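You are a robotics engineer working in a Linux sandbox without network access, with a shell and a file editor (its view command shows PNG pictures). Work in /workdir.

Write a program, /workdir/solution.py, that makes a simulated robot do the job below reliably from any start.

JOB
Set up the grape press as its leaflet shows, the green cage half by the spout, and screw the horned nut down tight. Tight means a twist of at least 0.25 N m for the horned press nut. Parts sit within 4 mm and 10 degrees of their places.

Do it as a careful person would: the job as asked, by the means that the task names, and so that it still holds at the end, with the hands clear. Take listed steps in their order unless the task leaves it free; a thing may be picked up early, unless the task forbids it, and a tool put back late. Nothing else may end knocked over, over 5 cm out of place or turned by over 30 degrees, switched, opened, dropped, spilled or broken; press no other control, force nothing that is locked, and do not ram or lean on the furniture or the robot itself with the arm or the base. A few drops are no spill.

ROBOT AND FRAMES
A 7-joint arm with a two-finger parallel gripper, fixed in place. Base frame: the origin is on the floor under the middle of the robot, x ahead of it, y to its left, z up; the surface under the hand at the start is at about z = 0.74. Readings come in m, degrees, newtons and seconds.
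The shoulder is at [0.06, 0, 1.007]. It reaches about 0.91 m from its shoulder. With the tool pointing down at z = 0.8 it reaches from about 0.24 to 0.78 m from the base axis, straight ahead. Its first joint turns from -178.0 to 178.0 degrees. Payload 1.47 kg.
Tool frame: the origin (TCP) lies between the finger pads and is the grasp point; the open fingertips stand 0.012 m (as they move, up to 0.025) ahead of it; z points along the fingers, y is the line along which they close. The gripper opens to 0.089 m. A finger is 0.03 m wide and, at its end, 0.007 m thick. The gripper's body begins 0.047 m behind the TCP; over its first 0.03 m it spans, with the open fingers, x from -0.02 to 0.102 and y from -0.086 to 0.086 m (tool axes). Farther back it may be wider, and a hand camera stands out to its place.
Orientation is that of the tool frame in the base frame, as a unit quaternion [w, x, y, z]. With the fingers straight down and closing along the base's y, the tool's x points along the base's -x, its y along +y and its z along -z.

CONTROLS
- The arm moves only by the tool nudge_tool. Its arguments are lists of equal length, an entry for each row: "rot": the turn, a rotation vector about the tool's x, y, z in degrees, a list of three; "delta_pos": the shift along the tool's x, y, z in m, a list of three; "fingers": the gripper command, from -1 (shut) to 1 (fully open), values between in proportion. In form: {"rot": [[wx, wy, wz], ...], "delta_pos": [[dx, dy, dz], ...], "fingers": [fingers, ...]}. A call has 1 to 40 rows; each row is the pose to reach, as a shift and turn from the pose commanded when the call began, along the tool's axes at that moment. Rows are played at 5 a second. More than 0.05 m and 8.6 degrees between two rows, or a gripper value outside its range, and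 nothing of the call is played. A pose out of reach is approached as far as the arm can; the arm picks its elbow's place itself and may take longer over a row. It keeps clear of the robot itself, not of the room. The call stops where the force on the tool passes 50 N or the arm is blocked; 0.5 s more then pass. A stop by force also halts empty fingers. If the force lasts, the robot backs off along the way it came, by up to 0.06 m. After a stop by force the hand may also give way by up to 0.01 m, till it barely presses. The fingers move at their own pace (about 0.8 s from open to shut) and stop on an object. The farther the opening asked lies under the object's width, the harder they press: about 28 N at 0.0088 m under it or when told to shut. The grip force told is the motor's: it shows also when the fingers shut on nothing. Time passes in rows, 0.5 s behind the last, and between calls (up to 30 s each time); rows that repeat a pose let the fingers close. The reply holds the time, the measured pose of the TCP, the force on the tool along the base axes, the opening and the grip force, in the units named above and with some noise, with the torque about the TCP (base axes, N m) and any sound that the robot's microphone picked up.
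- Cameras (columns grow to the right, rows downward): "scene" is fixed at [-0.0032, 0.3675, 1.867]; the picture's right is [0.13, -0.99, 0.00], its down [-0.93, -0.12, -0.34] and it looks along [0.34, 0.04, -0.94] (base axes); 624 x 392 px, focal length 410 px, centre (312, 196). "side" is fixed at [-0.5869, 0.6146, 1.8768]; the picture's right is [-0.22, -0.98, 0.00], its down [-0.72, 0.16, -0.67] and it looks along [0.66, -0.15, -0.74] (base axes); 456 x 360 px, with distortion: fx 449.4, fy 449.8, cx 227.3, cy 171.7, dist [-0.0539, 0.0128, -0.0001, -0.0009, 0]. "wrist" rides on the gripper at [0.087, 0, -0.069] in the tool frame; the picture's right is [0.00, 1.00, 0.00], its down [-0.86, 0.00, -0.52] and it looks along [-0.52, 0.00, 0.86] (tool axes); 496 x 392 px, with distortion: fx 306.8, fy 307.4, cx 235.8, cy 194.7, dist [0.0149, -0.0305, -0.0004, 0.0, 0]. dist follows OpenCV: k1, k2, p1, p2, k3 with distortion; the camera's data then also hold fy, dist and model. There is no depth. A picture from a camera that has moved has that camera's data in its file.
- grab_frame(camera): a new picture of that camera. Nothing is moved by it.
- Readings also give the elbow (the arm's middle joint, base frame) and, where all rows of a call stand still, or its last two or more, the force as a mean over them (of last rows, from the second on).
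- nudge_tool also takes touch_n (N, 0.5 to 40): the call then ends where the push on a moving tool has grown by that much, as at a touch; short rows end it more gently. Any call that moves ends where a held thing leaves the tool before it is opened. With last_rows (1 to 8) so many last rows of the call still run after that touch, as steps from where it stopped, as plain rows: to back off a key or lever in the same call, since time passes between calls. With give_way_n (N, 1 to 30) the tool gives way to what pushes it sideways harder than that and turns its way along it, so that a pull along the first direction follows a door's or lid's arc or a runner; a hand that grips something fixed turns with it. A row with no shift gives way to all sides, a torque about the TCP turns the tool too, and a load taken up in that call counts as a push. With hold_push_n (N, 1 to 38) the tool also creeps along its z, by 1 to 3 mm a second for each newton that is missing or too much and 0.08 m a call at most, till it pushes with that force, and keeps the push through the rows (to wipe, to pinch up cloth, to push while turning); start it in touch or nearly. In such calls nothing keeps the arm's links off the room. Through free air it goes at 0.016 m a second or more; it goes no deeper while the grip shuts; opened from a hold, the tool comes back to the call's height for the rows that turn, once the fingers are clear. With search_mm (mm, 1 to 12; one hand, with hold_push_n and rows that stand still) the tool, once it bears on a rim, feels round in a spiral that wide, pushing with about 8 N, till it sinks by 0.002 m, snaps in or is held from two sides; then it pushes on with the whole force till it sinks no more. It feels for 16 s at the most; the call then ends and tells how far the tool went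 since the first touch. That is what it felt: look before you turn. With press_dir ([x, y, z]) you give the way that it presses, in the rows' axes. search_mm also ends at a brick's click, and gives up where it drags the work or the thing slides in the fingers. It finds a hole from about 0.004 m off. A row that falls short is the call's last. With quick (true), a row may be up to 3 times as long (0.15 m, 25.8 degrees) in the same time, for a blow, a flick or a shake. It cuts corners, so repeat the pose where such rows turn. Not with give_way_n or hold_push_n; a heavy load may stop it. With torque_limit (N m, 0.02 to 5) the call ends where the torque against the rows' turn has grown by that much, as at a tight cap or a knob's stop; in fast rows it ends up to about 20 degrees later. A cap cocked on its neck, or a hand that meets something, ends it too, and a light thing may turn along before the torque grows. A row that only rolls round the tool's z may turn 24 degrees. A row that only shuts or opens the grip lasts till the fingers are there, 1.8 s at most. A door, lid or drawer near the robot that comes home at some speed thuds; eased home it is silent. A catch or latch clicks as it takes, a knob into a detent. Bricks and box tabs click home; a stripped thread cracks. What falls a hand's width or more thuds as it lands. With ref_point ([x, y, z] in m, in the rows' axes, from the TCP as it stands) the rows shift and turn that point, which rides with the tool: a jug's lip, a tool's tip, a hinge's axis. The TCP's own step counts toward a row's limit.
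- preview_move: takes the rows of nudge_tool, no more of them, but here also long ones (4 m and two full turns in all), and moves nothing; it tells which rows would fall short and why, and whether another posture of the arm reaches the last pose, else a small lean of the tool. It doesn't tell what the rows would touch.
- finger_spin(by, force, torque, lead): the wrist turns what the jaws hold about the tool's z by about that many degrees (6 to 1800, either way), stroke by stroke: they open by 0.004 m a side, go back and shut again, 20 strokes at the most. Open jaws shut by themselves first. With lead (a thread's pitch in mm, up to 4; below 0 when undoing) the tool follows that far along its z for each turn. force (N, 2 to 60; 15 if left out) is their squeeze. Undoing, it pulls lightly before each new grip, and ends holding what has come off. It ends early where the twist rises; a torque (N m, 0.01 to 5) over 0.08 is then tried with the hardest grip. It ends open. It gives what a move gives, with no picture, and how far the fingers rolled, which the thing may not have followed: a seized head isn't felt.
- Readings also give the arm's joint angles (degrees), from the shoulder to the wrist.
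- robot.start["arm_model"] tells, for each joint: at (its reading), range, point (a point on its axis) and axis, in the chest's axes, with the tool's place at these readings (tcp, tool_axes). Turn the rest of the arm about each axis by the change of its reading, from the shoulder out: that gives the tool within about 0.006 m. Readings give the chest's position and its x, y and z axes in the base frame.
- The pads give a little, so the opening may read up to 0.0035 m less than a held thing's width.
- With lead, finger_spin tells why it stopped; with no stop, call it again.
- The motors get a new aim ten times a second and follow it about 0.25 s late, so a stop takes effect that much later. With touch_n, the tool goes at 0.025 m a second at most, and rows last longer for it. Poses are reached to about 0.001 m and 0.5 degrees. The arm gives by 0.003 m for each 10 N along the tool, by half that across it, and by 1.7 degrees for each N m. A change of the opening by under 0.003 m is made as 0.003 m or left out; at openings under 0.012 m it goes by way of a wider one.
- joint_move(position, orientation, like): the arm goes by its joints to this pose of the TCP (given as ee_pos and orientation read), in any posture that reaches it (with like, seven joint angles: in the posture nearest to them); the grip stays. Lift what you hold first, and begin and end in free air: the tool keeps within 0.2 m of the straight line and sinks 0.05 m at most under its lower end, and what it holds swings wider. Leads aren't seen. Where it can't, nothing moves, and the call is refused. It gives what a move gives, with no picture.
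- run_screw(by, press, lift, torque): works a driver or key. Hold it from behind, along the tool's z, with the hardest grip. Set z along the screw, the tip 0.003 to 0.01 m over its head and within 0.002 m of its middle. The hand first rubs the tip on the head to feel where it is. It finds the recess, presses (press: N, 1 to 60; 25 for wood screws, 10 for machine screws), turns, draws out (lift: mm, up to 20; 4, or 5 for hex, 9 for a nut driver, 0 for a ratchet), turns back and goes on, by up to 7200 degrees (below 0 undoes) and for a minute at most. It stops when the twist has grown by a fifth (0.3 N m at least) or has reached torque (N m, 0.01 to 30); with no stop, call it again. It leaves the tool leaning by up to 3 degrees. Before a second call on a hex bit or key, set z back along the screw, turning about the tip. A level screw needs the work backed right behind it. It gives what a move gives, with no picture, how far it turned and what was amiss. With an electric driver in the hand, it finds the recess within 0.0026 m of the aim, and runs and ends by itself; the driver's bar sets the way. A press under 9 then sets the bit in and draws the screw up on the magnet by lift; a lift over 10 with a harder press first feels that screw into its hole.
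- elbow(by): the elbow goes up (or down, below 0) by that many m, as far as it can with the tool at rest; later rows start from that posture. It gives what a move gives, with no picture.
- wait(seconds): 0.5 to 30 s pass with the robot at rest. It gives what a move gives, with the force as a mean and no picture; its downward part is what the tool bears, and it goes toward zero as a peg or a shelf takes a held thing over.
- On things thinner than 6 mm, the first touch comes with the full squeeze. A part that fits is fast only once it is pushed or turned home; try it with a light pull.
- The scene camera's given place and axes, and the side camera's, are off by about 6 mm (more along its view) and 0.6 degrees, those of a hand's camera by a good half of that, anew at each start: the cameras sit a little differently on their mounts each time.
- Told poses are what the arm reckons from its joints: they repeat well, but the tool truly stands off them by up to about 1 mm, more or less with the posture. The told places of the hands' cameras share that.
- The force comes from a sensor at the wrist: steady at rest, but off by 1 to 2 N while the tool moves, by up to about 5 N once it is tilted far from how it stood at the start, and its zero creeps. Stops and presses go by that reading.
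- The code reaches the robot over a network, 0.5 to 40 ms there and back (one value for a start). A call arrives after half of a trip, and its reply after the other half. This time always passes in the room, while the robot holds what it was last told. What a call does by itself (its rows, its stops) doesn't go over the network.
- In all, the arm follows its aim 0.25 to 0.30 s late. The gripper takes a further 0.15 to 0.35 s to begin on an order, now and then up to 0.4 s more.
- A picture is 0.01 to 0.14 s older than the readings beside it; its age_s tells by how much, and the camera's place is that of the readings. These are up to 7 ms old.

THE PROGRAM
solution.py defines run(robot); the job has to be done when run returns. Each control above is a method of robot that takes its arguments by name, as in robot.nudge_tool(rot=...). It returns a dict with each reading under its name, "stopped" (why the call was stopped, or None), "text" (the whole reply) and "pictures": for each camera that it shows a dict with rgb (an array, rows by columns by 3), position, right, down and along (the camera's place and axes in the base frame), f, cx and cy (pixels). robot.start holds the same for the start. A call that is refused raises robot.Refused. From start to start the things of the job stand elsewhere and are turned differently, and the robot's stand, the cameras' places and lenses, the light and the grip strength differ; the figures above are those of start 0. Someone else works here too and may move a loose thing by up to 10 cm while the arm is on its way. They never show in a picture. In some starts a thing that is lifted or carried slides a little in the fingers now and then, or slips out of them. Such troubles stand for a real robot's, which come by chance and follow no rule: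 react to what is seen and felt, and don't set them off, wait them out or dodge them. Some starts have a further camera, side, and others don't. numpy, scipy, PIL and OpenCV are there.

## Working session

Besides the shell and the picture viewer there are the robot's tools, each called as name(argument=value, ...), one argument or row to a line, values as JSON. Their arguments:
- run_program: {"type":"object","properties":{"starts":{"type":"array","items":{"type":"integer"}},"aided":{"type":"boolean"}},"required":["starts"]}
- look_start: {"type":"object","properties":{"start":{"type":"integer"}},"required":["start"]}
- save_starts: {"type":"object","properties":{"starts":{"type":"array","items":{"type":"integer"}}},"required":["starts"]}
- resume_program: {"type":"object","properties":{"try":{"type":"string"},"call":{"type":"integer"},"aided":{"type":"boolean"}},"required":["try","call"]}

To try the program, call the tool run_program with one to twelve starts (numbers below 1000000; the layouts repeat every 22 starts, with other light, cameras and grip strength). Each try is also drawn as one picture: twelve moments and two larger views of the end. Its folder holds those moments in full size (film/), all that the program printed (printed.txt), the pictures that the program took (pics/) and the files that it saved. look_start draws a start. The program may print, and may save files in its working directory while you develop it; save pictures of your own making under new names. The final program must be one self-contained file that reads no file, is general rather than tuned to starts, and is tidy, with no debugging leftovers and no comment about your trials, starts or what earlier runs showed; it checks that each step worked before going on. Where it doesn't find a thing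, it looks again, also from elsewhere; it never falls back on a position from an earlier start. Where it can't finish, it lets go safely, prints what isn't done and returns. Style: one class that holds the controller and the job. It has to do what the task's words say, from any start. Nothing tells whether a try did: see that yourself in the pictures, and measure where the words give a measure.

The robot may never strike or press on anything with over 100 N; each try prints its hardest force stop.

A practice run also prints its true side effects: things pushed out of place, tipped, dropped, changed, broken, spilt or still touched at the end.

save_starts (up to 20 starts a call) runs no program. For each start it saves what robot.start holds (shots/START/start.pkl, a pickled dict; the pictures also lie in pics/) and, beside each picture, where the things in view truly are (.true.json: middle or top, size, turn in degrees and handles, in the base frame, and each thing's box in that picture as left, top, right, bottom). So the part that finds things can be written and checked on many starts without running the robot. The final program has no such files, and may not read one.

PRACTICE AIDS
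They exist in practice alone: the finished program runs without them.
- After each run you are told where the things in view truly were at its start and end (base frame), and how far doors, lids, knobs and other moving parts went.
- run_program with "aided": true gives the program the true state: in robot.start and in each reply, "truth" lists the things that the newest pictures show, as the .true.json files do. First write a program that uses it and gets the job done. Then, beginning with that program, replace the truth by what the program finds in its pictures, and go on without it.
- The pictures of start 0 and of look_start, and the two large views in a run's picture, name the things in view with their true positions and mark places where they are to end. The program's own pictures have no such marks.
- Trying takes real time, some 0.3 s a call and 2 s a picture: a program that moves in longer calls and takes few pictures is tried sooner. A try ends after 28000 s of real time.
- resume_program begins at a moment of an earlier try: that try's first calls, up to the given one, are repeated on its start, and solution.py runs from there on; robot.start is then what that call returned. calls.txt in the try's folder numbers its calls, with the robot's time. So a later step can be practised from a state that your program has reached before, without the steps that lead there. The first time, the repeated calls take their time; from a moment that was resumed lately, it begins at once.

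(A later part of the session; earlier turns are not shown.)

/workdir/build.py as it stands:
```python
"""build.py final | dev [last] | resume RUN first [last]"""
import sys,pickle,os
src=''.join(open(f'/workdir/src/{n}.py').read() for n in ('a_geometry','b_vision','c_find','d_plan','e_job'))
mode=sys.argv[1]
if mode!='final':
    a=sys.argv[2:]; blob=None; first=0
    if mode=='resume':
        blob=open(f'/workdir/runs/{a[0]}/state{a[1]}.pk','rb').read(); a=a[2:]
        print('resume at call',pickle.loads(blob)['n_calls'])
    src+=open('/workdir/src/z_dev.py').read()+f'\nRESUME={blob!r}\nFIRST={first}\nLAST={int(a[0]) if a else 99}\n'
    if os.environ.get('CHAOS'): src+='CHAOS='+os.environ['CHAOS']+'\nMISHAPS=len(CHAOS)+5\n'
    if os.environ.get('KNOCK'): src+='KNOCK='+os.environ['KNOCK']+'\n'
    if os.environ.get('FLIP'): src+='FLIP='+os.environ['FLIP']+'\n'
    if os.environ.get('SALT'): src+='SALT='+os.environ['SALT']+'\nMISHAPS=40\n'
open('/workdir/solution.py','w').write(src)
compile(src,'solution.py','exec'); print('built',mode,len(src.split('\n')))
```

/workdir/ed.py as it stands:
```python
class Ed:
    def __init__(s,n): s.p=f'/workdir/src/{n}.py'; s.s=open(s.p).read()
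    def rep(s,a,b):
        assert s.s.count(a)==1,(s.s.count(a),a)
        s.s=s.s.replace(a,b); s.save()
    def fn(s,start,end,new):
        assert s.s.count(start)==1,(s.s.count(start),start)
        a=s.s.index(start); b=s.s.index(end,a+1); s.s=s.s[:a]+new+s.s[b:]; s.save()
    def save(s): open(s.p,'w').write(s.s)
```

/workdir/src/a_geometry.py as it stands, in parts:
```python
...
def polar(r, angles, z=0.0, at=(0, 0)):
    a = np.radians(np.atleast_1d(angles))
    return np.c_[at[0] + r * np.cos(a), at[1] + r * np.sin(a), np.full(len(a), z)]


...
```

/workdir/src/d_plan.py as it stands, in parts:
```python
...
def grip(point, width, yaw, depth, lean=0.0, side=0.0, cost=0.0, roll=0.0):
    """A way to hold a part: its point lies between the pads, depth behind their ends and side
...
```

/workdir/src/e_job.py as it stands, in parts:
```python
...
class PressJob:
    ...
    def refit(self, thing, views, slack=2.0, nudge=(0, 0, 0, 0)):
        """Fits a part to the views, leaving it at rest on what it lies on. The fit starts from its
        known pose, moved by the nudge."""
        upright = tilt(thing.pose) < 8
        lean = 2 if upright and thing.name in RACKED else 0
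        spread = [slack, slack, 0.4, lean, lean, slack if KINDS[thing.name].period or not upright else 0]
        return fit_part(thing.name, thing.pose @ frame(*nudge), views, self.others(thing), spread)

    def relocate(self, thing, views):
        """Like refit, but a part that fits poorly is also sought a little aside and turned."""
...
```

```bash
cd /workdir; python3 sm.py 045
```

```text
045_start52 last step 10 
  s3 staged:board slide4/2 where 1 strainer [117 0 36|0] -> [126 0 36|0 -4 0]; @168 p41 fit_in: a seated part does not show in its place now todo 13; 
  s7 KNOCK block [-26 -1 74|-90] [ 4.44 -4.11]; 
  s8 where 1 block [-26 -1 74|-90] -> [-23 -1 74|-83]; @348 p73 fit_in: a seated part does not show in its place where 4 block [-26 -1 74|-90] -> [-23 -1 73|-83]; check strays block[-1 -27 98|180] block[-23 -1 73|-83]; now block[-23 -1 73|-83] block[-1 -27 98|180] todo 10; 
  s6 staged:block check strays block[-23 -1 73|-83]; now todo 10;
045_start53 last step 10 
  s5 KNOCK block [0 -29 50|176] [-7.06  7.23]; now todo 11; 
  s7 @292 p58 grasp: fingers closed to 0 mm on block now block[-87 352 0|177] todo 10;
045_start55 last step 10 
  s1 catch1 
  s3 where 1 strainer [116 0 36|0] -> [111 -3 36|0 0 2]; @151 p39 fit_in: a seated part does not show in its place now todo 13; 
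  s6 KNOCK block [-27 1 74|89] [ 8.67 -4.64]; 
  s7 where 1 block [-27 1 74|89] -> [-22 1 74|95]; @302 p65 fit_in: a seated part does not show in its place where 4 block [-27 1 74|89] -> [-22 0 73|95]; check strays block[-22 0 73|95]; now block[-22 0 73|95] todo 10; 
  s6 where 1 sleeve [0 0 36|60] -> [0 -4 36|60]; @347 p74 fit_in: a seated part does not show in its place now todo 9; 
  s10 slide16/0
045_start56 last step 4 
  s3 staged:board 
  s5 KNOCK block [0 28 50|-3] [-4.05 -4.93]; 
  s6 where 1 block [0 28 50|-3] -> [-5 25 50|-5]; @282 p59 fit_in: a seated part does not show in its place where 4 block [0 28 50|-3] -> [-4 26 50|-5]; check strays block[-26 -1 74|-89] block[-4 26 50|-5]; now block[-4 26 50|-5] block[-26 -1 74|-89] todo 12; 
  s4 staged:block check strays block[-4 25 50|-5]; now todo 12; @383 p76 plan: no way was found to take block check strays block[-4 25 50|-5]; now todo 12; @410 p84 plan: no way was found to take block GAVE UP 4;
045_start57 last step 10 
  s5 @208 p44 grasp: fingers closed to 0 mm on block now block[159 120 0|-148] todo 12; 
  s7 KNOCK block [-27 -1 74|-90] [ 5.02 -6.82]; where 4 block [-27 -1 74|-90] -> [-26 -8 74|-90]; check strays block[-26 -8 74|-90]; now block[-26 -8 74|-90] todo 10;
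045_start58 last step 10 
  s7 @272 p55 grasp: fingers closed to 0 mm on block now block[-51 218 0|166] todo 10; KNOCK block [26 -1 74|-89] [-4  -2.44]; where 4 block [26 -1 74|-89] -> [23 -1 73|-92]; check strays block[23 -1 73|-92]; now block[23 -1 73|-92] todo 10;
045_start59 last step 10 
  s1 catch1 
  s3 staged:board 
  s4 catch1 @225 p47 grasp: hand did not get to its place (stopped in row 12: force on  now block[-42 221 0|-179] todo 13; 
  s5 KNOCK block [0 -29 50|3] [0.68 5.42]; 
  s7 where 1 block [0 -29 50|3] -> [0 -23 50|4]; @365 p78 fit_in: a seated part does not show in its place now todo 9;
045_start60 last step 10 
  s1 @76 p22 carry: sleeve slipped out of fingers now sleeve[152 131 0|53] todo 16; 
  s7 KNOCK block [-26 0 74|-90] [-3.69 -6.16]; 
  s8 where 1 block [-26 0 74|-90] -> [-32 -2 74|-84]; @360 p75 fit_in: a seated part does not show in its place where 4 block [-26 0 74|-90] -> [-32 -4 74|-84]; check strays block[0 -26 98|0] block[-32 -4 74|-84]; now block[-32 -4 74|-84] block[0 -26 98|0] todo 10; 
  s6 staged:block check strays block[-31 -14 74|-84]; now block[-31 -14 74|-84] todo 10; 
  s8 slide16/0 
  s10 slide6/0
```

```bash
cd /workdir && sed -n 1,411p src/a_geometry.py
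```

```text
"""Sets up the grape press as its leaflet shows and screws the horned nut down tight.

Every part is known by a small model of its edges. The wrist camera finds the parts, and the
models are fitted to its pictures before each grasp, in the hand and after each placing.
Models are written in mm, poses are 4 x 4 matrices in m, and angles are in degrees.
"""
from collections import Counter
from functools import lru_cache
from itertools import islice, product
from types import SimpleNamespace as Bag

import cv2
import numpy as np
from numpy.linalg import inv, norm
from scipy.ndimage import maximum_filter1d
from scipy.spatial import ConvexHull
from scipy.spatial.transform import Rotation

MM = 0.001


# ---------------------------------------------------------------- poses

def frame(x=0.0, y=0.0, z=0.0, yaw=0.0, pitch=0.0, roll=0.0):
    """A pose from a place in mm and three angles."""
    pose = np.eye(4)
    pose[:3, :3] = Rotation.from_euler("ZYX", [yaw, pitch, roll], degrees=True).as_matrix()
    pose[:3, 3] = np.array([x, y, z]) * MM
    return pose


def twist(x):
    """A pose from a shift in mm and a rotation vector."""
    pose = np.eye(4)
    pose[:3, :3] = cv2.Rodrigues(np.radians(x[3:6]))[0]
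    pose[:3, 3] = np.asarray(x[:3]) * MM
    return pose


def untwist(pose):
    return np.r_[pose[:3, 3] / MM, Rotation.from_matrix(pose[:3, :3]).as_rotvec(degrees=True)]


def shifted(pose, by):
    """The pose moved along the base axes by so many mm."""
    return frame(*by) @ pose


def raised(pose, mm):
    return shifted(pose, (0, 0, mm))


def downward(x, y, z, yaw=0.0, lean=0.0):
    """A tool pose pointing down, its camera toward yaw, its wrist leaning to the camera's side."""
    return frame(x, y, z, yaw, lean, 180)


def apply(pose, points):
    return np.asarray(points) @ pose[:3, :3].T + pose[:3, 3]


def level(pose, about):
    """The pose set upright by a turn about one of its own places, which is given as a pose."""
    upright = frame(yaw=heading(pose[:, 0]))
    upright[:3, 3] = apply(pose, about[:3, 3]) - apply(upright, about[:3, 3])
    return upright


def unit(v):
    return v / (norm(v, axis=-1, keepdims=True) + 1e-12)


def between(p, q, spacing):
    return np.linspace(p, q, int(norm(q - p) / spacing) + 2)


def heading(v):
    return np.degrees(np.arctan2(v[1], v[0]))


def tilt(pose):
    return np.degrees(np.arccos(np.clip(pose[2, 2], -1, 1)))


def wrap(angle, period=360):
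    return (angle + period / 2) % period - period / 2


def polar(r, angles, z=0.0, at=(0, 0)):
    a = np.radians(np.atleast_1d(angles))
    return np.c_[at[0] + r * np.cos(a), at[1] + r * np.sin(a), np.full(len(a), z)]


# ---------------------------------------------------------------- models
# A model is a list of pieces. An "edge" piece holds samples of [point, direction, radius]; a
# radius makes the sample the outline of a round body. A "solid" piece is a convex body.

def line(p, q, r=0.0):
    p, q = np.array(p, float), np.array(q, float)
    n = max(3, round(norm(q - p) / 3))
    points = np.linspace(p, q, 2 * n + 1)[1::2]
    return [("edge", np.c_[points, np.tile(unit(q - p), (n, 1)), np.full(n, r)])]


def path(*points):
    return [piece for p, q in zip(points, points[1:]) for piece in line(p, q)]


def arc(r, z, at=(0, 0), span=(0, 360)):
    turn = span[1] - span[0]
    n = round(max(r * np.radians(turn) / 3, turn / 22))
    a = np.linspace(*span, 2 * n + 1)[1::2]
    return [("edge", np.c_[polar(r, a, z, at), polar(1, a + 90), np.zeros(n)])]


def rod(p, q, r):
    return line(p, q, r) + line(p, q, -r)


def solid(points):
    return [("solid", np.array(points, float))]


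def ball(centre, r):
    axes = polar(1, np.arange(0, 360, 30))
    body = np.r_[axes, axes[:, [0, 2, 1]], axes[:, [2, 0, 1]]] * r + centre
    return [("edge", np.c_[np.tile(centre, (12, 1)), axes, np.full(12, r)])] + solid(body)


def column(r, z0, z1, at=(0, 0), span=(0, 360)):
    a = np.linspace(*span, 25)
    return solid(np.r_[polar(r, a, z0, at), polar(r, a, z1, at)])


def drum(r, z0, z1, at=(0, 0)):
    return arc(r, z0, at) + arc(r, z1, at) + rod((*at, z0), (*at, z1), r) + column(r, z0, z1, at)


def corners(x, y, z, yaw=0.0):
    ring = [(x[0], y[0]), (x[1], y[0]), (x[1], y[1]), (x[0], y[1])]
    return apply(frame(yaw=yaw), [(*corner, height) for height in z for corner in ring])


def slab(x, y, z, yaw=0.0):
    return solid(corners(x, y, z, yaw))


def box(x, y, z, yaw=0.0):
    c = corners(x, y, z, yaw)
    posts = [piece for p, q in zip(c[:4], c[4:]) for piece in line(p, q)]
    return path(*c[:4], c[0]) + path(*c[4:], c[4]) + posts + solid(c)


def surface(body, spacing):
    """Points spread over the faces of a convex body."""
    faces = body.points[ConvexHull(body.points).simplices]
    return np.vstack([between(a, end, spacing) for a, b, c in faces for end in between(b, c, spacing)])


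def thinned(points, cell):
    return points[np.sort(np.unique(points // cell, axis=0, return_index=True)[1])]


def shape(pieces):
    """Turns pieces into edge samples, convex bodies, points all over them and points in them, in m."""
    edges = np.vstack([a for kind, a in pieces if kind == "edge"] + [np.zeros((0, 7))])
    bodies = []
    for points in (a * MM for kind, a in pieces if kind == "solid"):
        planes = np.unique(ConvexHull(points).equations.round(6), axis=0)
        middle = (points.min(0) + points.max(0)) / 2
        bodies.append(Bag(points=points, planes=planes, middle=middle,
                          radius=norm(points - middle, axis=1).max()))
    edges = edges * [MM, MM, MM, 1, 1, 1, MM]
    points = thinned(np.vstack([edges[:, :3], *(surface(body, 9 * MM) for body in bodies)]), 3 * MM)
    core = np.vstack([(body.points + body.middle) / 2 for body in bodies] + [np.zeros((0, 3))])
    return Bag(edges=edges, bodies=bodies, points=points, core=thinned(core, 3 * MM),
               middle=(points.min(0) + points.max(0)) / 2)


FLOOR, SPINDLE_TOP = 36.2, 182


def press_model():
    """The base: the origin is on the table under the spindle, x points to the spout."""
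    top = 51.3
    m = arc(106, top, span=(11.4, 348.6)) + arc(100.7, top, span=(7.7, 352.3))
    m += arc(98.8, FLOOR, span=(7.7, 352.3)) + column(105, 31.5, FLOOR)
    for a in range(18, 350, 12):
        m += slab((101, 105.7), (-11, 11), (31.5, top), a)
    for s in (1, -1):
        rim = [(104, 20.9), (140, 20.9), (140, 13.4), (120.6, 13.4), (120.6, 17.7), (115.5, 17.7),
               (115.5, 13.4), (100, 13.4)]
        m += path(*[(x, s * y, top) for x, y in rim])
        m += path((104, s * 13.4, FLOOR), (140, s * 13.4, FLOOR), (140, s * 13.4, top))
        m += path((104, s * 20.9, 32), (140, s * 20.9, 32), (140, s * 20.9, top))
        m += slab((100, 140), (s * 13.4, s * 20.9), (32, top))
    m += line((140, -13.4, FLOOR), (140, 13.4, FLOOR)) + line((140, -20.9, 32), (140, 20.9, 32))
    m += slab((100, 140), (-20.9, 20.9), (32, FLOOR))
    m += arc(5.4, SPINDLE_TOP) + rod((0, 0, FLOOR), (0, 0, SPINDLE_TOP - 3), 7.7)
    m += column(7.7, FLOOR, SPINDLE_TOP)
    for foot in polar(106, (60, 180, 300)):
        m += arc(16.8, 5, foot[:2]) + column(16.8, 0, 5, foot[:2])
    for stud in polar(87.5, (40, 140, 220, 320)):
        m += column(3.5, FLOOR, FLOOR + 8, stud[:2])
    return m


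def board_model():
    """The origin is the middle of the notch, x points to the knob."""
    m = column(68, 0, 14, span=(-89, 89))
    for z in (0, 14):
        m += arc(68, z, span=(-89, 89)) + arc(14, z, span=(-86, 86))
        m += line((1, 14, z), (1, 68, z)) + line((1, -14, z), (1, -68, z))
    m += line((1, 68, 0), (1, 68, 14)) + line((1, -68, 0), (1, -68, 14))
    return m + drum(8.8, 26, 33, (42, 0)) + arc(6.5, 14, (42, 0)) + column(6.5, 14, 26, (42, 0))


def cage_model(lug):
    """The origin is on the cage's axis, x points to the middle of the wall."""
    m = []
    for k in range(10):
        c = corners((72, 80), (-10, 10), (0, 82), (k - 4.5) * 18)
        m += path(*c[4:], c[4]) + line(c[1], c[2]) + line(c[0], c[3]) + solid(c)
        for i in {0: (0, 1), 9: (2, 3)}.get(k, ()):
            m += line(c[i], c[i + 4])
    for z in (12, 24, 60, 72):
        m += arc(82.4, z, span=(-80, 80))
    for y in (96, -96):
        m += drum(8, lug, lug + 20, (0, y)) + arc(3.7, lug + 20, (0, y))
    return m


def nut_model():
    m = drum(19, 3, 20.4) + arc(16, 23.4) + arc(8.35, 23.4) + column(16, 0, 23.4)
    for s in (1, -1):
        m += rod((s * 19, 0, 13.4), (s * 32, 0, 13.4), 5.4) + ball((s * 47, 0, 31.5), 7.7)
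        m += rod((s * 38, 0, 16), (s * 42, 0, 22), 5.4) + slab((s * 19, s * 42), (-4, 4), (9, 18))
    return m


def pin_model():
    m = arc(6.5, 77) + rod((0, 0, 66), (0, 0, 75), 8) + column(8, 66, 76)
    m += arc(6.5, 46.6) + rod((0, 0, 46.6), (0, 0, 62), 6.5) + column(6.5, 46.6, 66)
    return m + rod((0, 0, 3), (0, 0, 46.6), 3) + column(3, 0, 46.6)


def glint_model():
    """A lying pin: its flanks mirror the table, and only a bright stripe shows."""
    m = []
    for r, z0, z1 in ((2.2, 2, 24), (2.2, 24, 46.6), (4.2, 46.6, 64), (4.8, 67, 77)):
        m += rod((0, 0, z0), (0, 0, z1), r) + column(r, z0, z1)
    return m + arc(2.2, 2) + arc(4.2, 46.6) + arc(4.8, 77)


SHAPES = {name: shape(model) for name, model in dict(
    press=press_model(),
    rack=box((-67, 67), (-24, 24), (0, 30)),
    strainer=box((-2.9, 2.9), (-16.2, 16.2), (28, 39)) + box((-1.55, 1.55), (-17, 17), (0, 28)),
    sleeve=drum(12, 0, 60) + arc(8.5, 60),
    board=board_model(),
    block=box((-49.85, 49.85), (-11.85, 11.85), (0, 24)),
    black=cage_model(23),
    green=cage_model(45),
    pin=pin_model(),
    glint=glint_model(),
    plate=(box((-42, 42), (-24, 24), (0, 9)) + arc(21, 9) + arc(18, 20) + arc(8.9, 20)
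           + column(18, 9, 20)),
    ring=drum(17.7, 0, 9) + arc(8.6, 9),
    nut=nut_model(),
).items()}


# ---------------------------------------------------------------- the hand

CAMERA = frame(86.6, 0, -69.8, pitch=-31.17) @ frame(yaw=90)
OPEN = 88.9
OPEN_FINGERS = shape([piece for s in (1, -1) for piece in (
    line((-14.2, s * 44.45, 7), (-14.2, s * 44.45, -17))
    + line((-10, s * 44.45, 10.2), (11, s * 44.45, 10.2))
    + path(*[(14, s * y, 11.6) for y in (47, 48, 49, 50)])
    + line((16, s * 51.5, 7), (16, s * 51.5, -5)))])


def fingertip(opening):
    """How far the fingertips stand ahead of the TCP at this opening, in mm."""
    return np.sqrt(55 ** 2 - (opening / 2 - 9) ** 2) - 29.9


@lru_cache(maxsize=None)
def hand_shape(opening):
    """The gripper and its camera in the tool frame, with points spread over their faces."""
    h, t = opening / 2, fingertip(opening)
    elbow = (52 + 0.76 * h, -37 - 0.7 * h)
    m = []
    for s in (1, -1):
        for half, section in (
                (15.7, [(h, t), (h + 7, t), (h + 7, t - 42), (h, t - 42)]),
                (8.5, [(h + 7, t - 9), (h + 13, t - 9), (h + 13, t - 42), (h + 7, t - 42)]),
                (14.5, [(h, t - 42), (h + 14, t - 40), elbow, (45, -90), (12, -75)])):
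            m += solid([(x, s * y, z) for x in (-half, half) for y, z in section])
    fingers = shape(m)
    m += solid(np.r_[corners((-22, 31), (-51, 51), [-44]), corners((-39, 39), (-47, 47), [-150])])
    m += slab((-59, -30), (-19, 19), (-119, -78)) + slab((70, 108), (-23, 23), (-99, -63))
    m += slab((30, 80), (-12, 12), (-125, -77)) + slab((-45, 45), (-45, 45), (-230, -150))
    tips = [body.points for body in fingers.bodies] + [surface(body, 4 * MM) for body in fingers.bodies]
    points = np.vstack([*tips, shape(m).points])
    return Bag(fingers=fingers, points=thinned(points, np.where(points[:, 2:] > -20 * MM, 2.5, 7) * MM))


def gap(points, things, limit=30.0, overhangs=False):
    """How near the points come to the things, in mm (below 0 inside, at most limit).

    The room under a thing counts as taken, as it is for what comes from above, unless
    overhangs is set.
    """
    for thing in things:
        normals_of = thing.pose[:3, :3].T
        for body in thing.shape.bodies:
            middle = apply(thing.pose, body.middle)
            near = points[norm(points[:, :2] - middle[:2], axis=1) < body.radius + max(limit, 0) * MM]
            if len(near):
                normals = body.planes[:, :3] @ normals_of
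                distance = (near - thing.pose[:3, 3]) @ normals.T + body.planes[:, 3]
                sides = overhangs | (normals[:, 2] > -0.7)
                limit = min(limit, distance[:, sides].max(1).min() / MM)
    return limit


def highest_first(things):
    return sorted(things, key=lambda thing: -apply(thing.pose, thing.shape.middle)[2])


def rests_on(thing, others):
    points = apply(thing.pose, thing.shape.points)
    under = points[points[:, 2] < apply(thing.pose, thing.shape.middle)[2]] - (0, 0, 3 * MM)
    return gap(under, others, 0, overhangs=True) < -1


def relief(things, middle, margin, cell=3 * MM, size=440):
    """Gives a function that tells the height of what stands under points, or margin cells from them."""
    low = middle[:2] - cell * size / 2
    heights = np.full((size, size), middle[2], np.float32)
    for thing, body in ((thing, body) for thing in things for body in thing.shape.bodies):
        points, mask = apply(thing.pose, body.points), np.zeros((size, size), np.uint8)
        rim = ((points[:, :2] - low) / cell)[:, ::-1].round().astype(np.int32)
        i, j = np.nonzero(cv2.fillConvexPoly(mask, cv2.convexHull(rim), 1))
        normals = body.planes[:, :3] @ thing.pose[:3, :3].T
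        up = normals[:, 2] > 0.2
        under = np.c_[np.c_[i, j] * cell + low, np.zeros(len(i))] - thing.pose[:3, 3]
        tops = -(under @ normals[up].T + body.planes[up, 3]) / normals[up, 2]
        heights[i, j] = np.maximum(heights[i, j], tops.min(1, initial=points[:, 2].max()))
    heights = cv2.dilate(heights, cv2.getStructuringElement(cv2.MORPH_ELLIPSE, (2 * margin + 1,) * 2))

    def height(points):
        cells = np.clip(((points[..., :2] - low) / cell).round().astype(int), 0, size - 1)
        return heights[cells[..., 0], cells[..., 1]]

    return height


# ---------------------------------------------------------------- the arm

def arm_from(start):
    model, chest = start["arm_model"], np.array(start["chest position"])
    tool = np.eye(4)
    tool[:3, :3] = Rotation.from_matrix(np.transpose(model["tool_axes"])).as_matrix()
    tool[:3, 3] = chest + model["tcp"]
    limits = np.array(model["range"])
    limits[3], limits[5, 0] = (25, 168), 7    # the elbow stays bent, the hand clear of the arm
    return Bag(at=np.array(model["at"]), limits=limits, tool=tool,
               points=chest + model["point"], axes=unit(np.array(model["axis"])), known={})


def bearing(arm, place):
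    return heading(place - arm.points[0])


def posture(arm, pose, reserve=5):
    """The joint angles, with the elbow up, that reach the pose with so many degrees to spare;
    else None."""
    key = (pose.round(4) + 0.0).tobytes()
    if key not in arm.known:
        arm.known[key] = solve_posture(arm, pose)
    angles = arm.known[key]
    inside = (angles > arm.limits[:, 0] + reserve) & (angles < arm.limits[:, 1] - reserve)
    return angles if inside.all() else None


def forward(arm, angles):
    """The tool's pose at these joint angles, and a point and the axis of each joint."""
    chain, joints = np.eye(4), []
    for point, axis, turn in zip(arm.points, arm.axes, angles - arm.at):
        joints.append((apply(chain, point), chain[:3, :3] @ axis))
        joint = twist(np.r_[0, 0, 0, axis * turn])
        joint[:3, 3] = point - joint[:3, :3] @ point
        chain = chain @ joint
    return chain @ arm.tool, np.array(joints)


def solve_posture(arm, pose):
    facing = bearing(arm, pose[:3, 3])
    angles = np.array([facing, 10, 0, 80, 0, 90, wrap(facing - heading(pose[:3, 0]))])
    free = [0, 1, 3, 4, 5, 6]
    for _ in range(15):
        now, joints = forward(arm, angles)
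        error = np.r_[pose[:3, 3] - now[:3, 3],
                      Rotation.from_matrix(pose[:3, :3] @ now[:3, :3].T).as_rotvec()]
        if norm(error) < 1e-4:
            angles[6] = wrap(angles[6])
            return angles
        points, axes = joints[free].transpose(1, 0, 2)
```

```bash
cd /workdir && python3 - <<'E'
from ed import Ed
e=Ed('d_plan')
e.rep('''        return [grip((*polar(out, yaw)[0, :2], 20), 24, yaw, depth - 4, lean, cost=(19 - depth) / 5)
                for yaw in both for depth in (19, 14, 11, 8)
''','''        return [grip((*polar(out, yaw)[0, :2], 20), 24, yaw, depth - 4, lean, cost=cost)
                for yaw in both for depth, cost in ((19, 0), (14, 1), (11, 1.6), (8, 2.2), (3.8, 9))
''')
e=Ed('e_job')
e.rep('''        least, fit = 50 * len(views) ** 0.5, self.relocate(thing, views)
''','''        least = 50 * len(views) ** 0.5
        fit = self.refit(thing, views) if thing.task.entry else self.relocate(thing, views)
''')
E
python3 build.py resume 045_start56 c383 8
```

```text
resume at call 383
built resume 2151
```

resume_program(
  try="045_start56",
  call=383,
)

```text
start 56: the program ran to its end; ended at 1038 s after 116 calls; force stops 0; side effects: none; picture: runs/046_start56/film.png
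truly, at the start (base frame, m): black-banded cage half middle [0.272, 0.655, 0.781], turned -45.0 degrees; green-banded cage half middle [0.144, 0.602, 0.781], turned -48.0 degrees; half-moon board middle [0.606, 0.399, 0.756], turned -64.0 degrees; half-moon board middle [0.779, 0.317, 0.756], turned -65.0 degrees; press block middle [0.449, 0.312, 0.752], turned 51.0 degrees; press block middle [0.455, 0.25, 0.752], turned 45.0 degrees; press block middle [0.535, 0.26, 0.752], turned 44.0 degrees; press block middle [0.562, 0.179, 0.752], turned 39.0 degrees; press block middle [0.621, 0.144, 0.752], turned 43.0 degrees; press block middle [0.743, 0.157, 0.752], turned 49.0 degrees; spindle sleeve middle [0.325, 0.183, 0.77], turned -45.0 degrees; red pressure plate middle [0.233, 0.436, 0.75], turned -58.0 degrees; brass thrust ring middle [0.174, 0.341, 0.744], turned -65.0 degrees; cage pin middle [0.428, 0.144, 0.779], turned -45.0 degrees; cage pin middle [0.459, 0.114, 0.779], turned -45.0 degrees; brass spout strainer middle [0.495, 0.078, 0.775], turned 45.0 degrees
truly, at the end (base frame, m): black-banded cage half middle [0.272, 0.655, 0.781], turned -45.0 degrees; green-banded cage half middle [0.144, 0.602, 0.781], turned -48.0 degrees; half-moon board middle [0.4, 0.47, 0.793], turned -44.0 degrees; half-moon board middle [0.35, 0.421, 0.793], turned 135.0 degrees; press block middle [0.355, 0.467, 0.802], turned -131.0 degrees; press block middle [0.395, 0.425, 0.802], turned -139.0 degrees; press block middle [0.393, 0.466, 0.826], turned -45.0 degrees; press block middle [0.356, 0.427, 0.826], turned 135.0 degrees; press block middle [0.621, 0.144, 0.752], turned 43.0 degrees; press block middle [0.743, 0.157, 0.752], turned 49.0 degrees; spindle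 sleeve middle [0.376, 0.446, 0.806], turned 30.0 degrees; red pressure plate middle [0.233, 0.436, 0.75], turned -58.0 degrees; brass thrust ring middle [0.174, 0.341, 0.744], turned -65.0 degrees; cage pin middle [0.428, 0.144, 0.779], turned -45.0 degrees; cage pin middle [0.459, 0.114, 0.779], turned -45.0 degrees; brass spout strainer middle [0.291, 0.362, 0.795], turned -45.0 degrees
```

```bash
cd /workdir; python3 sm.py 046; grep -v "^  pic\|^  way" runs/046_start56/log.txt | cut -c1-200 | head -40; grep -h "  plan block" runs/04[25]_*/log.txt | grep "seat \[.* 50\.[0-9]|" | sed 's/.*pads/pads/; s/open.*cost/cost/; s/seat.*//' | sort | uniq -c | sort -rn | head -20
```

```text
046_start56 last step 7 
  s- check strays block[-5 25 50|-5]; now todo 12;
=== step r after call 383
> recover
> let_go
  relocate 8 green [14.9 -271.3 0.0|-4.0 0.0 0.0] -> [14.9 -271.2 0.2|-3.9 0.0 0.0] 0.56 n945
  (relocate took 4.7s cpu)
  relocate 8 black [-111.8 -220.8 0.0|-0.2 0.0 0.0] -> [-111.8 -220.9 0.0|-0.3 0.0 0.0] 0.55 n1547
  (relocate took 5.9s cpu)
  relocate 8 board [0.4 -0.1 36.0|0.5 0.0 0.0] -> [0.4 -0.5 36.0|0.8 0.0 0.0] 0.64 n1014
  (relocate took 6.1s cpu)
  (whereabouts took 6.1s cpu)
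  relocate 8 board [-0.3 0.9 36.0|-179.3 0.0 0.0] -> [-0.2 0.6 35.9|-179.4 0.0 0.0] 0.59 n1012
  (relocate took 5.9s cpu)
  (whereabouts took 5.9s cpu)
# check strays block[-5.0 25.9 50.1|-5.8 0.0 0.0]
  (check_seated took 12.3s cpu)
# now todo 12
  (recover took 24.9s cpu)
=== step 4 after call 410
> fit_in block of layer 1
> plan block of layer 1
  plan block [-5.0 25.9 50.1|-5.8 0.0 0.0] lean 0 app None pads [-40.   0.  20.] [0. 0.] tcp 45.2 open 38 cost 23.0 seat [0.0 28.8 50.2|-4.0 0.0 0.0]
  (plan took 4.8s cpu)
> grasp 
  refit block 0.89 n77 [ 0.05 -0.45  0.05  0.    0.   -0.13] -> [-4.7 26.2 50.2|-6.0 0.0 0.0]
  419 nudge4 t889.0 [-44.3 30.5 95.3|-5.8 0.0 179.9] F[0.1, -0.2, 0.4] w24.1 
  grasp block 0.80 n52 [ 0.11  0.14  0.01 -0.01  0.01 -0.31]
> lift
> put block of layer 1 
  fits [ 0.85 ] press 0.64 n362 [ 0.28 -0.13  0.39  0.    0.    0.  ] inhand [-0.4 -0.2  0.1 -0.   0.3  0.3] -> held [0.4 39.8 118.6|-3.8 -0.7 -0.0]
  fits [ 0.84 ] press 0.62 n232 [ 0.01 -0.02  0.51  0.    0.    0.  ] inhand [-0.4 -0.2 -0.1 -0.   0.2  0.3] -> held [-0.0 39.5 64.6|-3.8 -0.2 0.2]
  433 nudge15 t908.8 [-39.7 31.7 95.3|-3.5 -0.0 -179.9] F[0.3, -0.2, 1.2] w24.1 touch_n=3 STOP stopped in row 12: the force on the tool changed by as much 
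  fits [ 0.83 ] press 0.67 n233 [ 0.22 -0.21  0.46  0.    0.    0.  ] inhand [-0.4 -0.2 -0.1 -0.   0.1  0.2] -> held [-0.1 29.4 50.4|-3.8 -0.2 0.1]
> release
  refit block 0.93 n77 [-0.25 -0.24  0.03  0.    0.    0.09] -> [0.2 29.3 50.2|-3.6 0.0 0.0]
=== step 6 after call 441
> fit_in block of layer 2
> plan block of layer 2
  plan block [58.7 209.3 0.0|0.3 0.0 0.0] lean 8 app None pads [-35.   0.  20.] [180.   8.] tcp 29.9 open 38 cost 4.3 seat [-27.0 0.0 74.2|90.0 0.0 0.0]
  (plan took 7.3s cpu)
> grasp 
      6 pads [40.  0. 20.] [0. 0.] tcp 38.0 cost 8.8 
      3 pads [40.  0. 20.] [0. 0.] tcp 38.0 cost 8.2 
      3 pads [40.  0. 20.] [0. 0.] tcp 38.0 cost 8.0 
      3 pads [-40.   0.  20.] [180.   0.] tcp 38.0 cost 7.7 
      2 pads [40.  0. 20.] [0. 0.] tcp 38.0 cost 8.9 
      2 pads [40.  0. 20.] [0. 0.] tcp 38.0 cost 7.6 
      2 pads [40.  0. 20.] [0. 0.] tcp 38.0 cost 7.5 
      2 pads [-40.   0.  20.] [180.   0.] tcp 38.0 cost 8.9 
      2 pads [-40.   0.  20.] [180.   0.] tcp 38.0 cost 8.2 
      2 pads [-40.   0.  20.] [180.   0.] tcp 38.0 cost 7.8 
      2 pads [-40.   0.  20.] [180.   0.] tcp 38.0 cost 7.6 
      1 pads [40.  0. 20.] [0. 0.] tcp 38.0 cost 9.0 
      1 pads [40.  0. 20.] [0. 0.] tcp 38.0 cost 8.6 
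      1 pads [40.  0. 20.] [0. 0.] tcp 38.0 cost 8.5 
      1 pads [40.  0. 20.] [0. 0.] tcp 38.0 cost 8.4 
      1 pads [40.  0. 20.] [0. 0.] tcp 38.0 cost 8.3 
      1 pads [40.  0. 20.] [0. 0.] tcp 38.0 cost 7.7 
      1 pads [-40.   0.  20.] [180.   0.] tcp 38.0 cost 9.3 
      1 pads [-40.   0.  20.] [180.   0.] tcp 38.0 cost 8.7 
      1 pads [-40.   0.  20.] [180.   0.] tcp 38.0 cost 8.6 
```

```bash
cd /workdir && python3 - <<'E'
from ed import Ed
e=Ed('e_job')
e.rep("((0, 0), (0.7, 2), (1.2, 3), (1.8, 4))","((0, 0), (0.4, 2), (0.7, 3.5), (1.0, 5))")
E
ls runs/045_start52 | grep -v "^p[0-9]\|^state"; ls runs/045_start52/film runs/045_start52/pics | head -30; cat runs/045_start52/printed.txt; python3 build.py dev
```

```text
calls.txt
film
film.png
log.txt
pics
printed.txt
solution.py
runs/045_start52/film:
00_0s.png
01_44s.png
02_105s.png
03_137s.png
04_204s.png
05_260s.png
06_390s.png
07_489s.png
08_687s.png
09_850s.png
10_1117s.png
11_1192s.png

runs/045_start52/pics:
000_scene.json
000_scene.png
000_side.json
000_side.png
000_wrist.json
000_wrist.png
004_wrist.json
004_wrist.png
008_wrist.json
008_wrist.png
011_wrist.json
011_wrist.png
015_wrist.json
015_wrist.png
018_wrist.json
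built dev 2151
```

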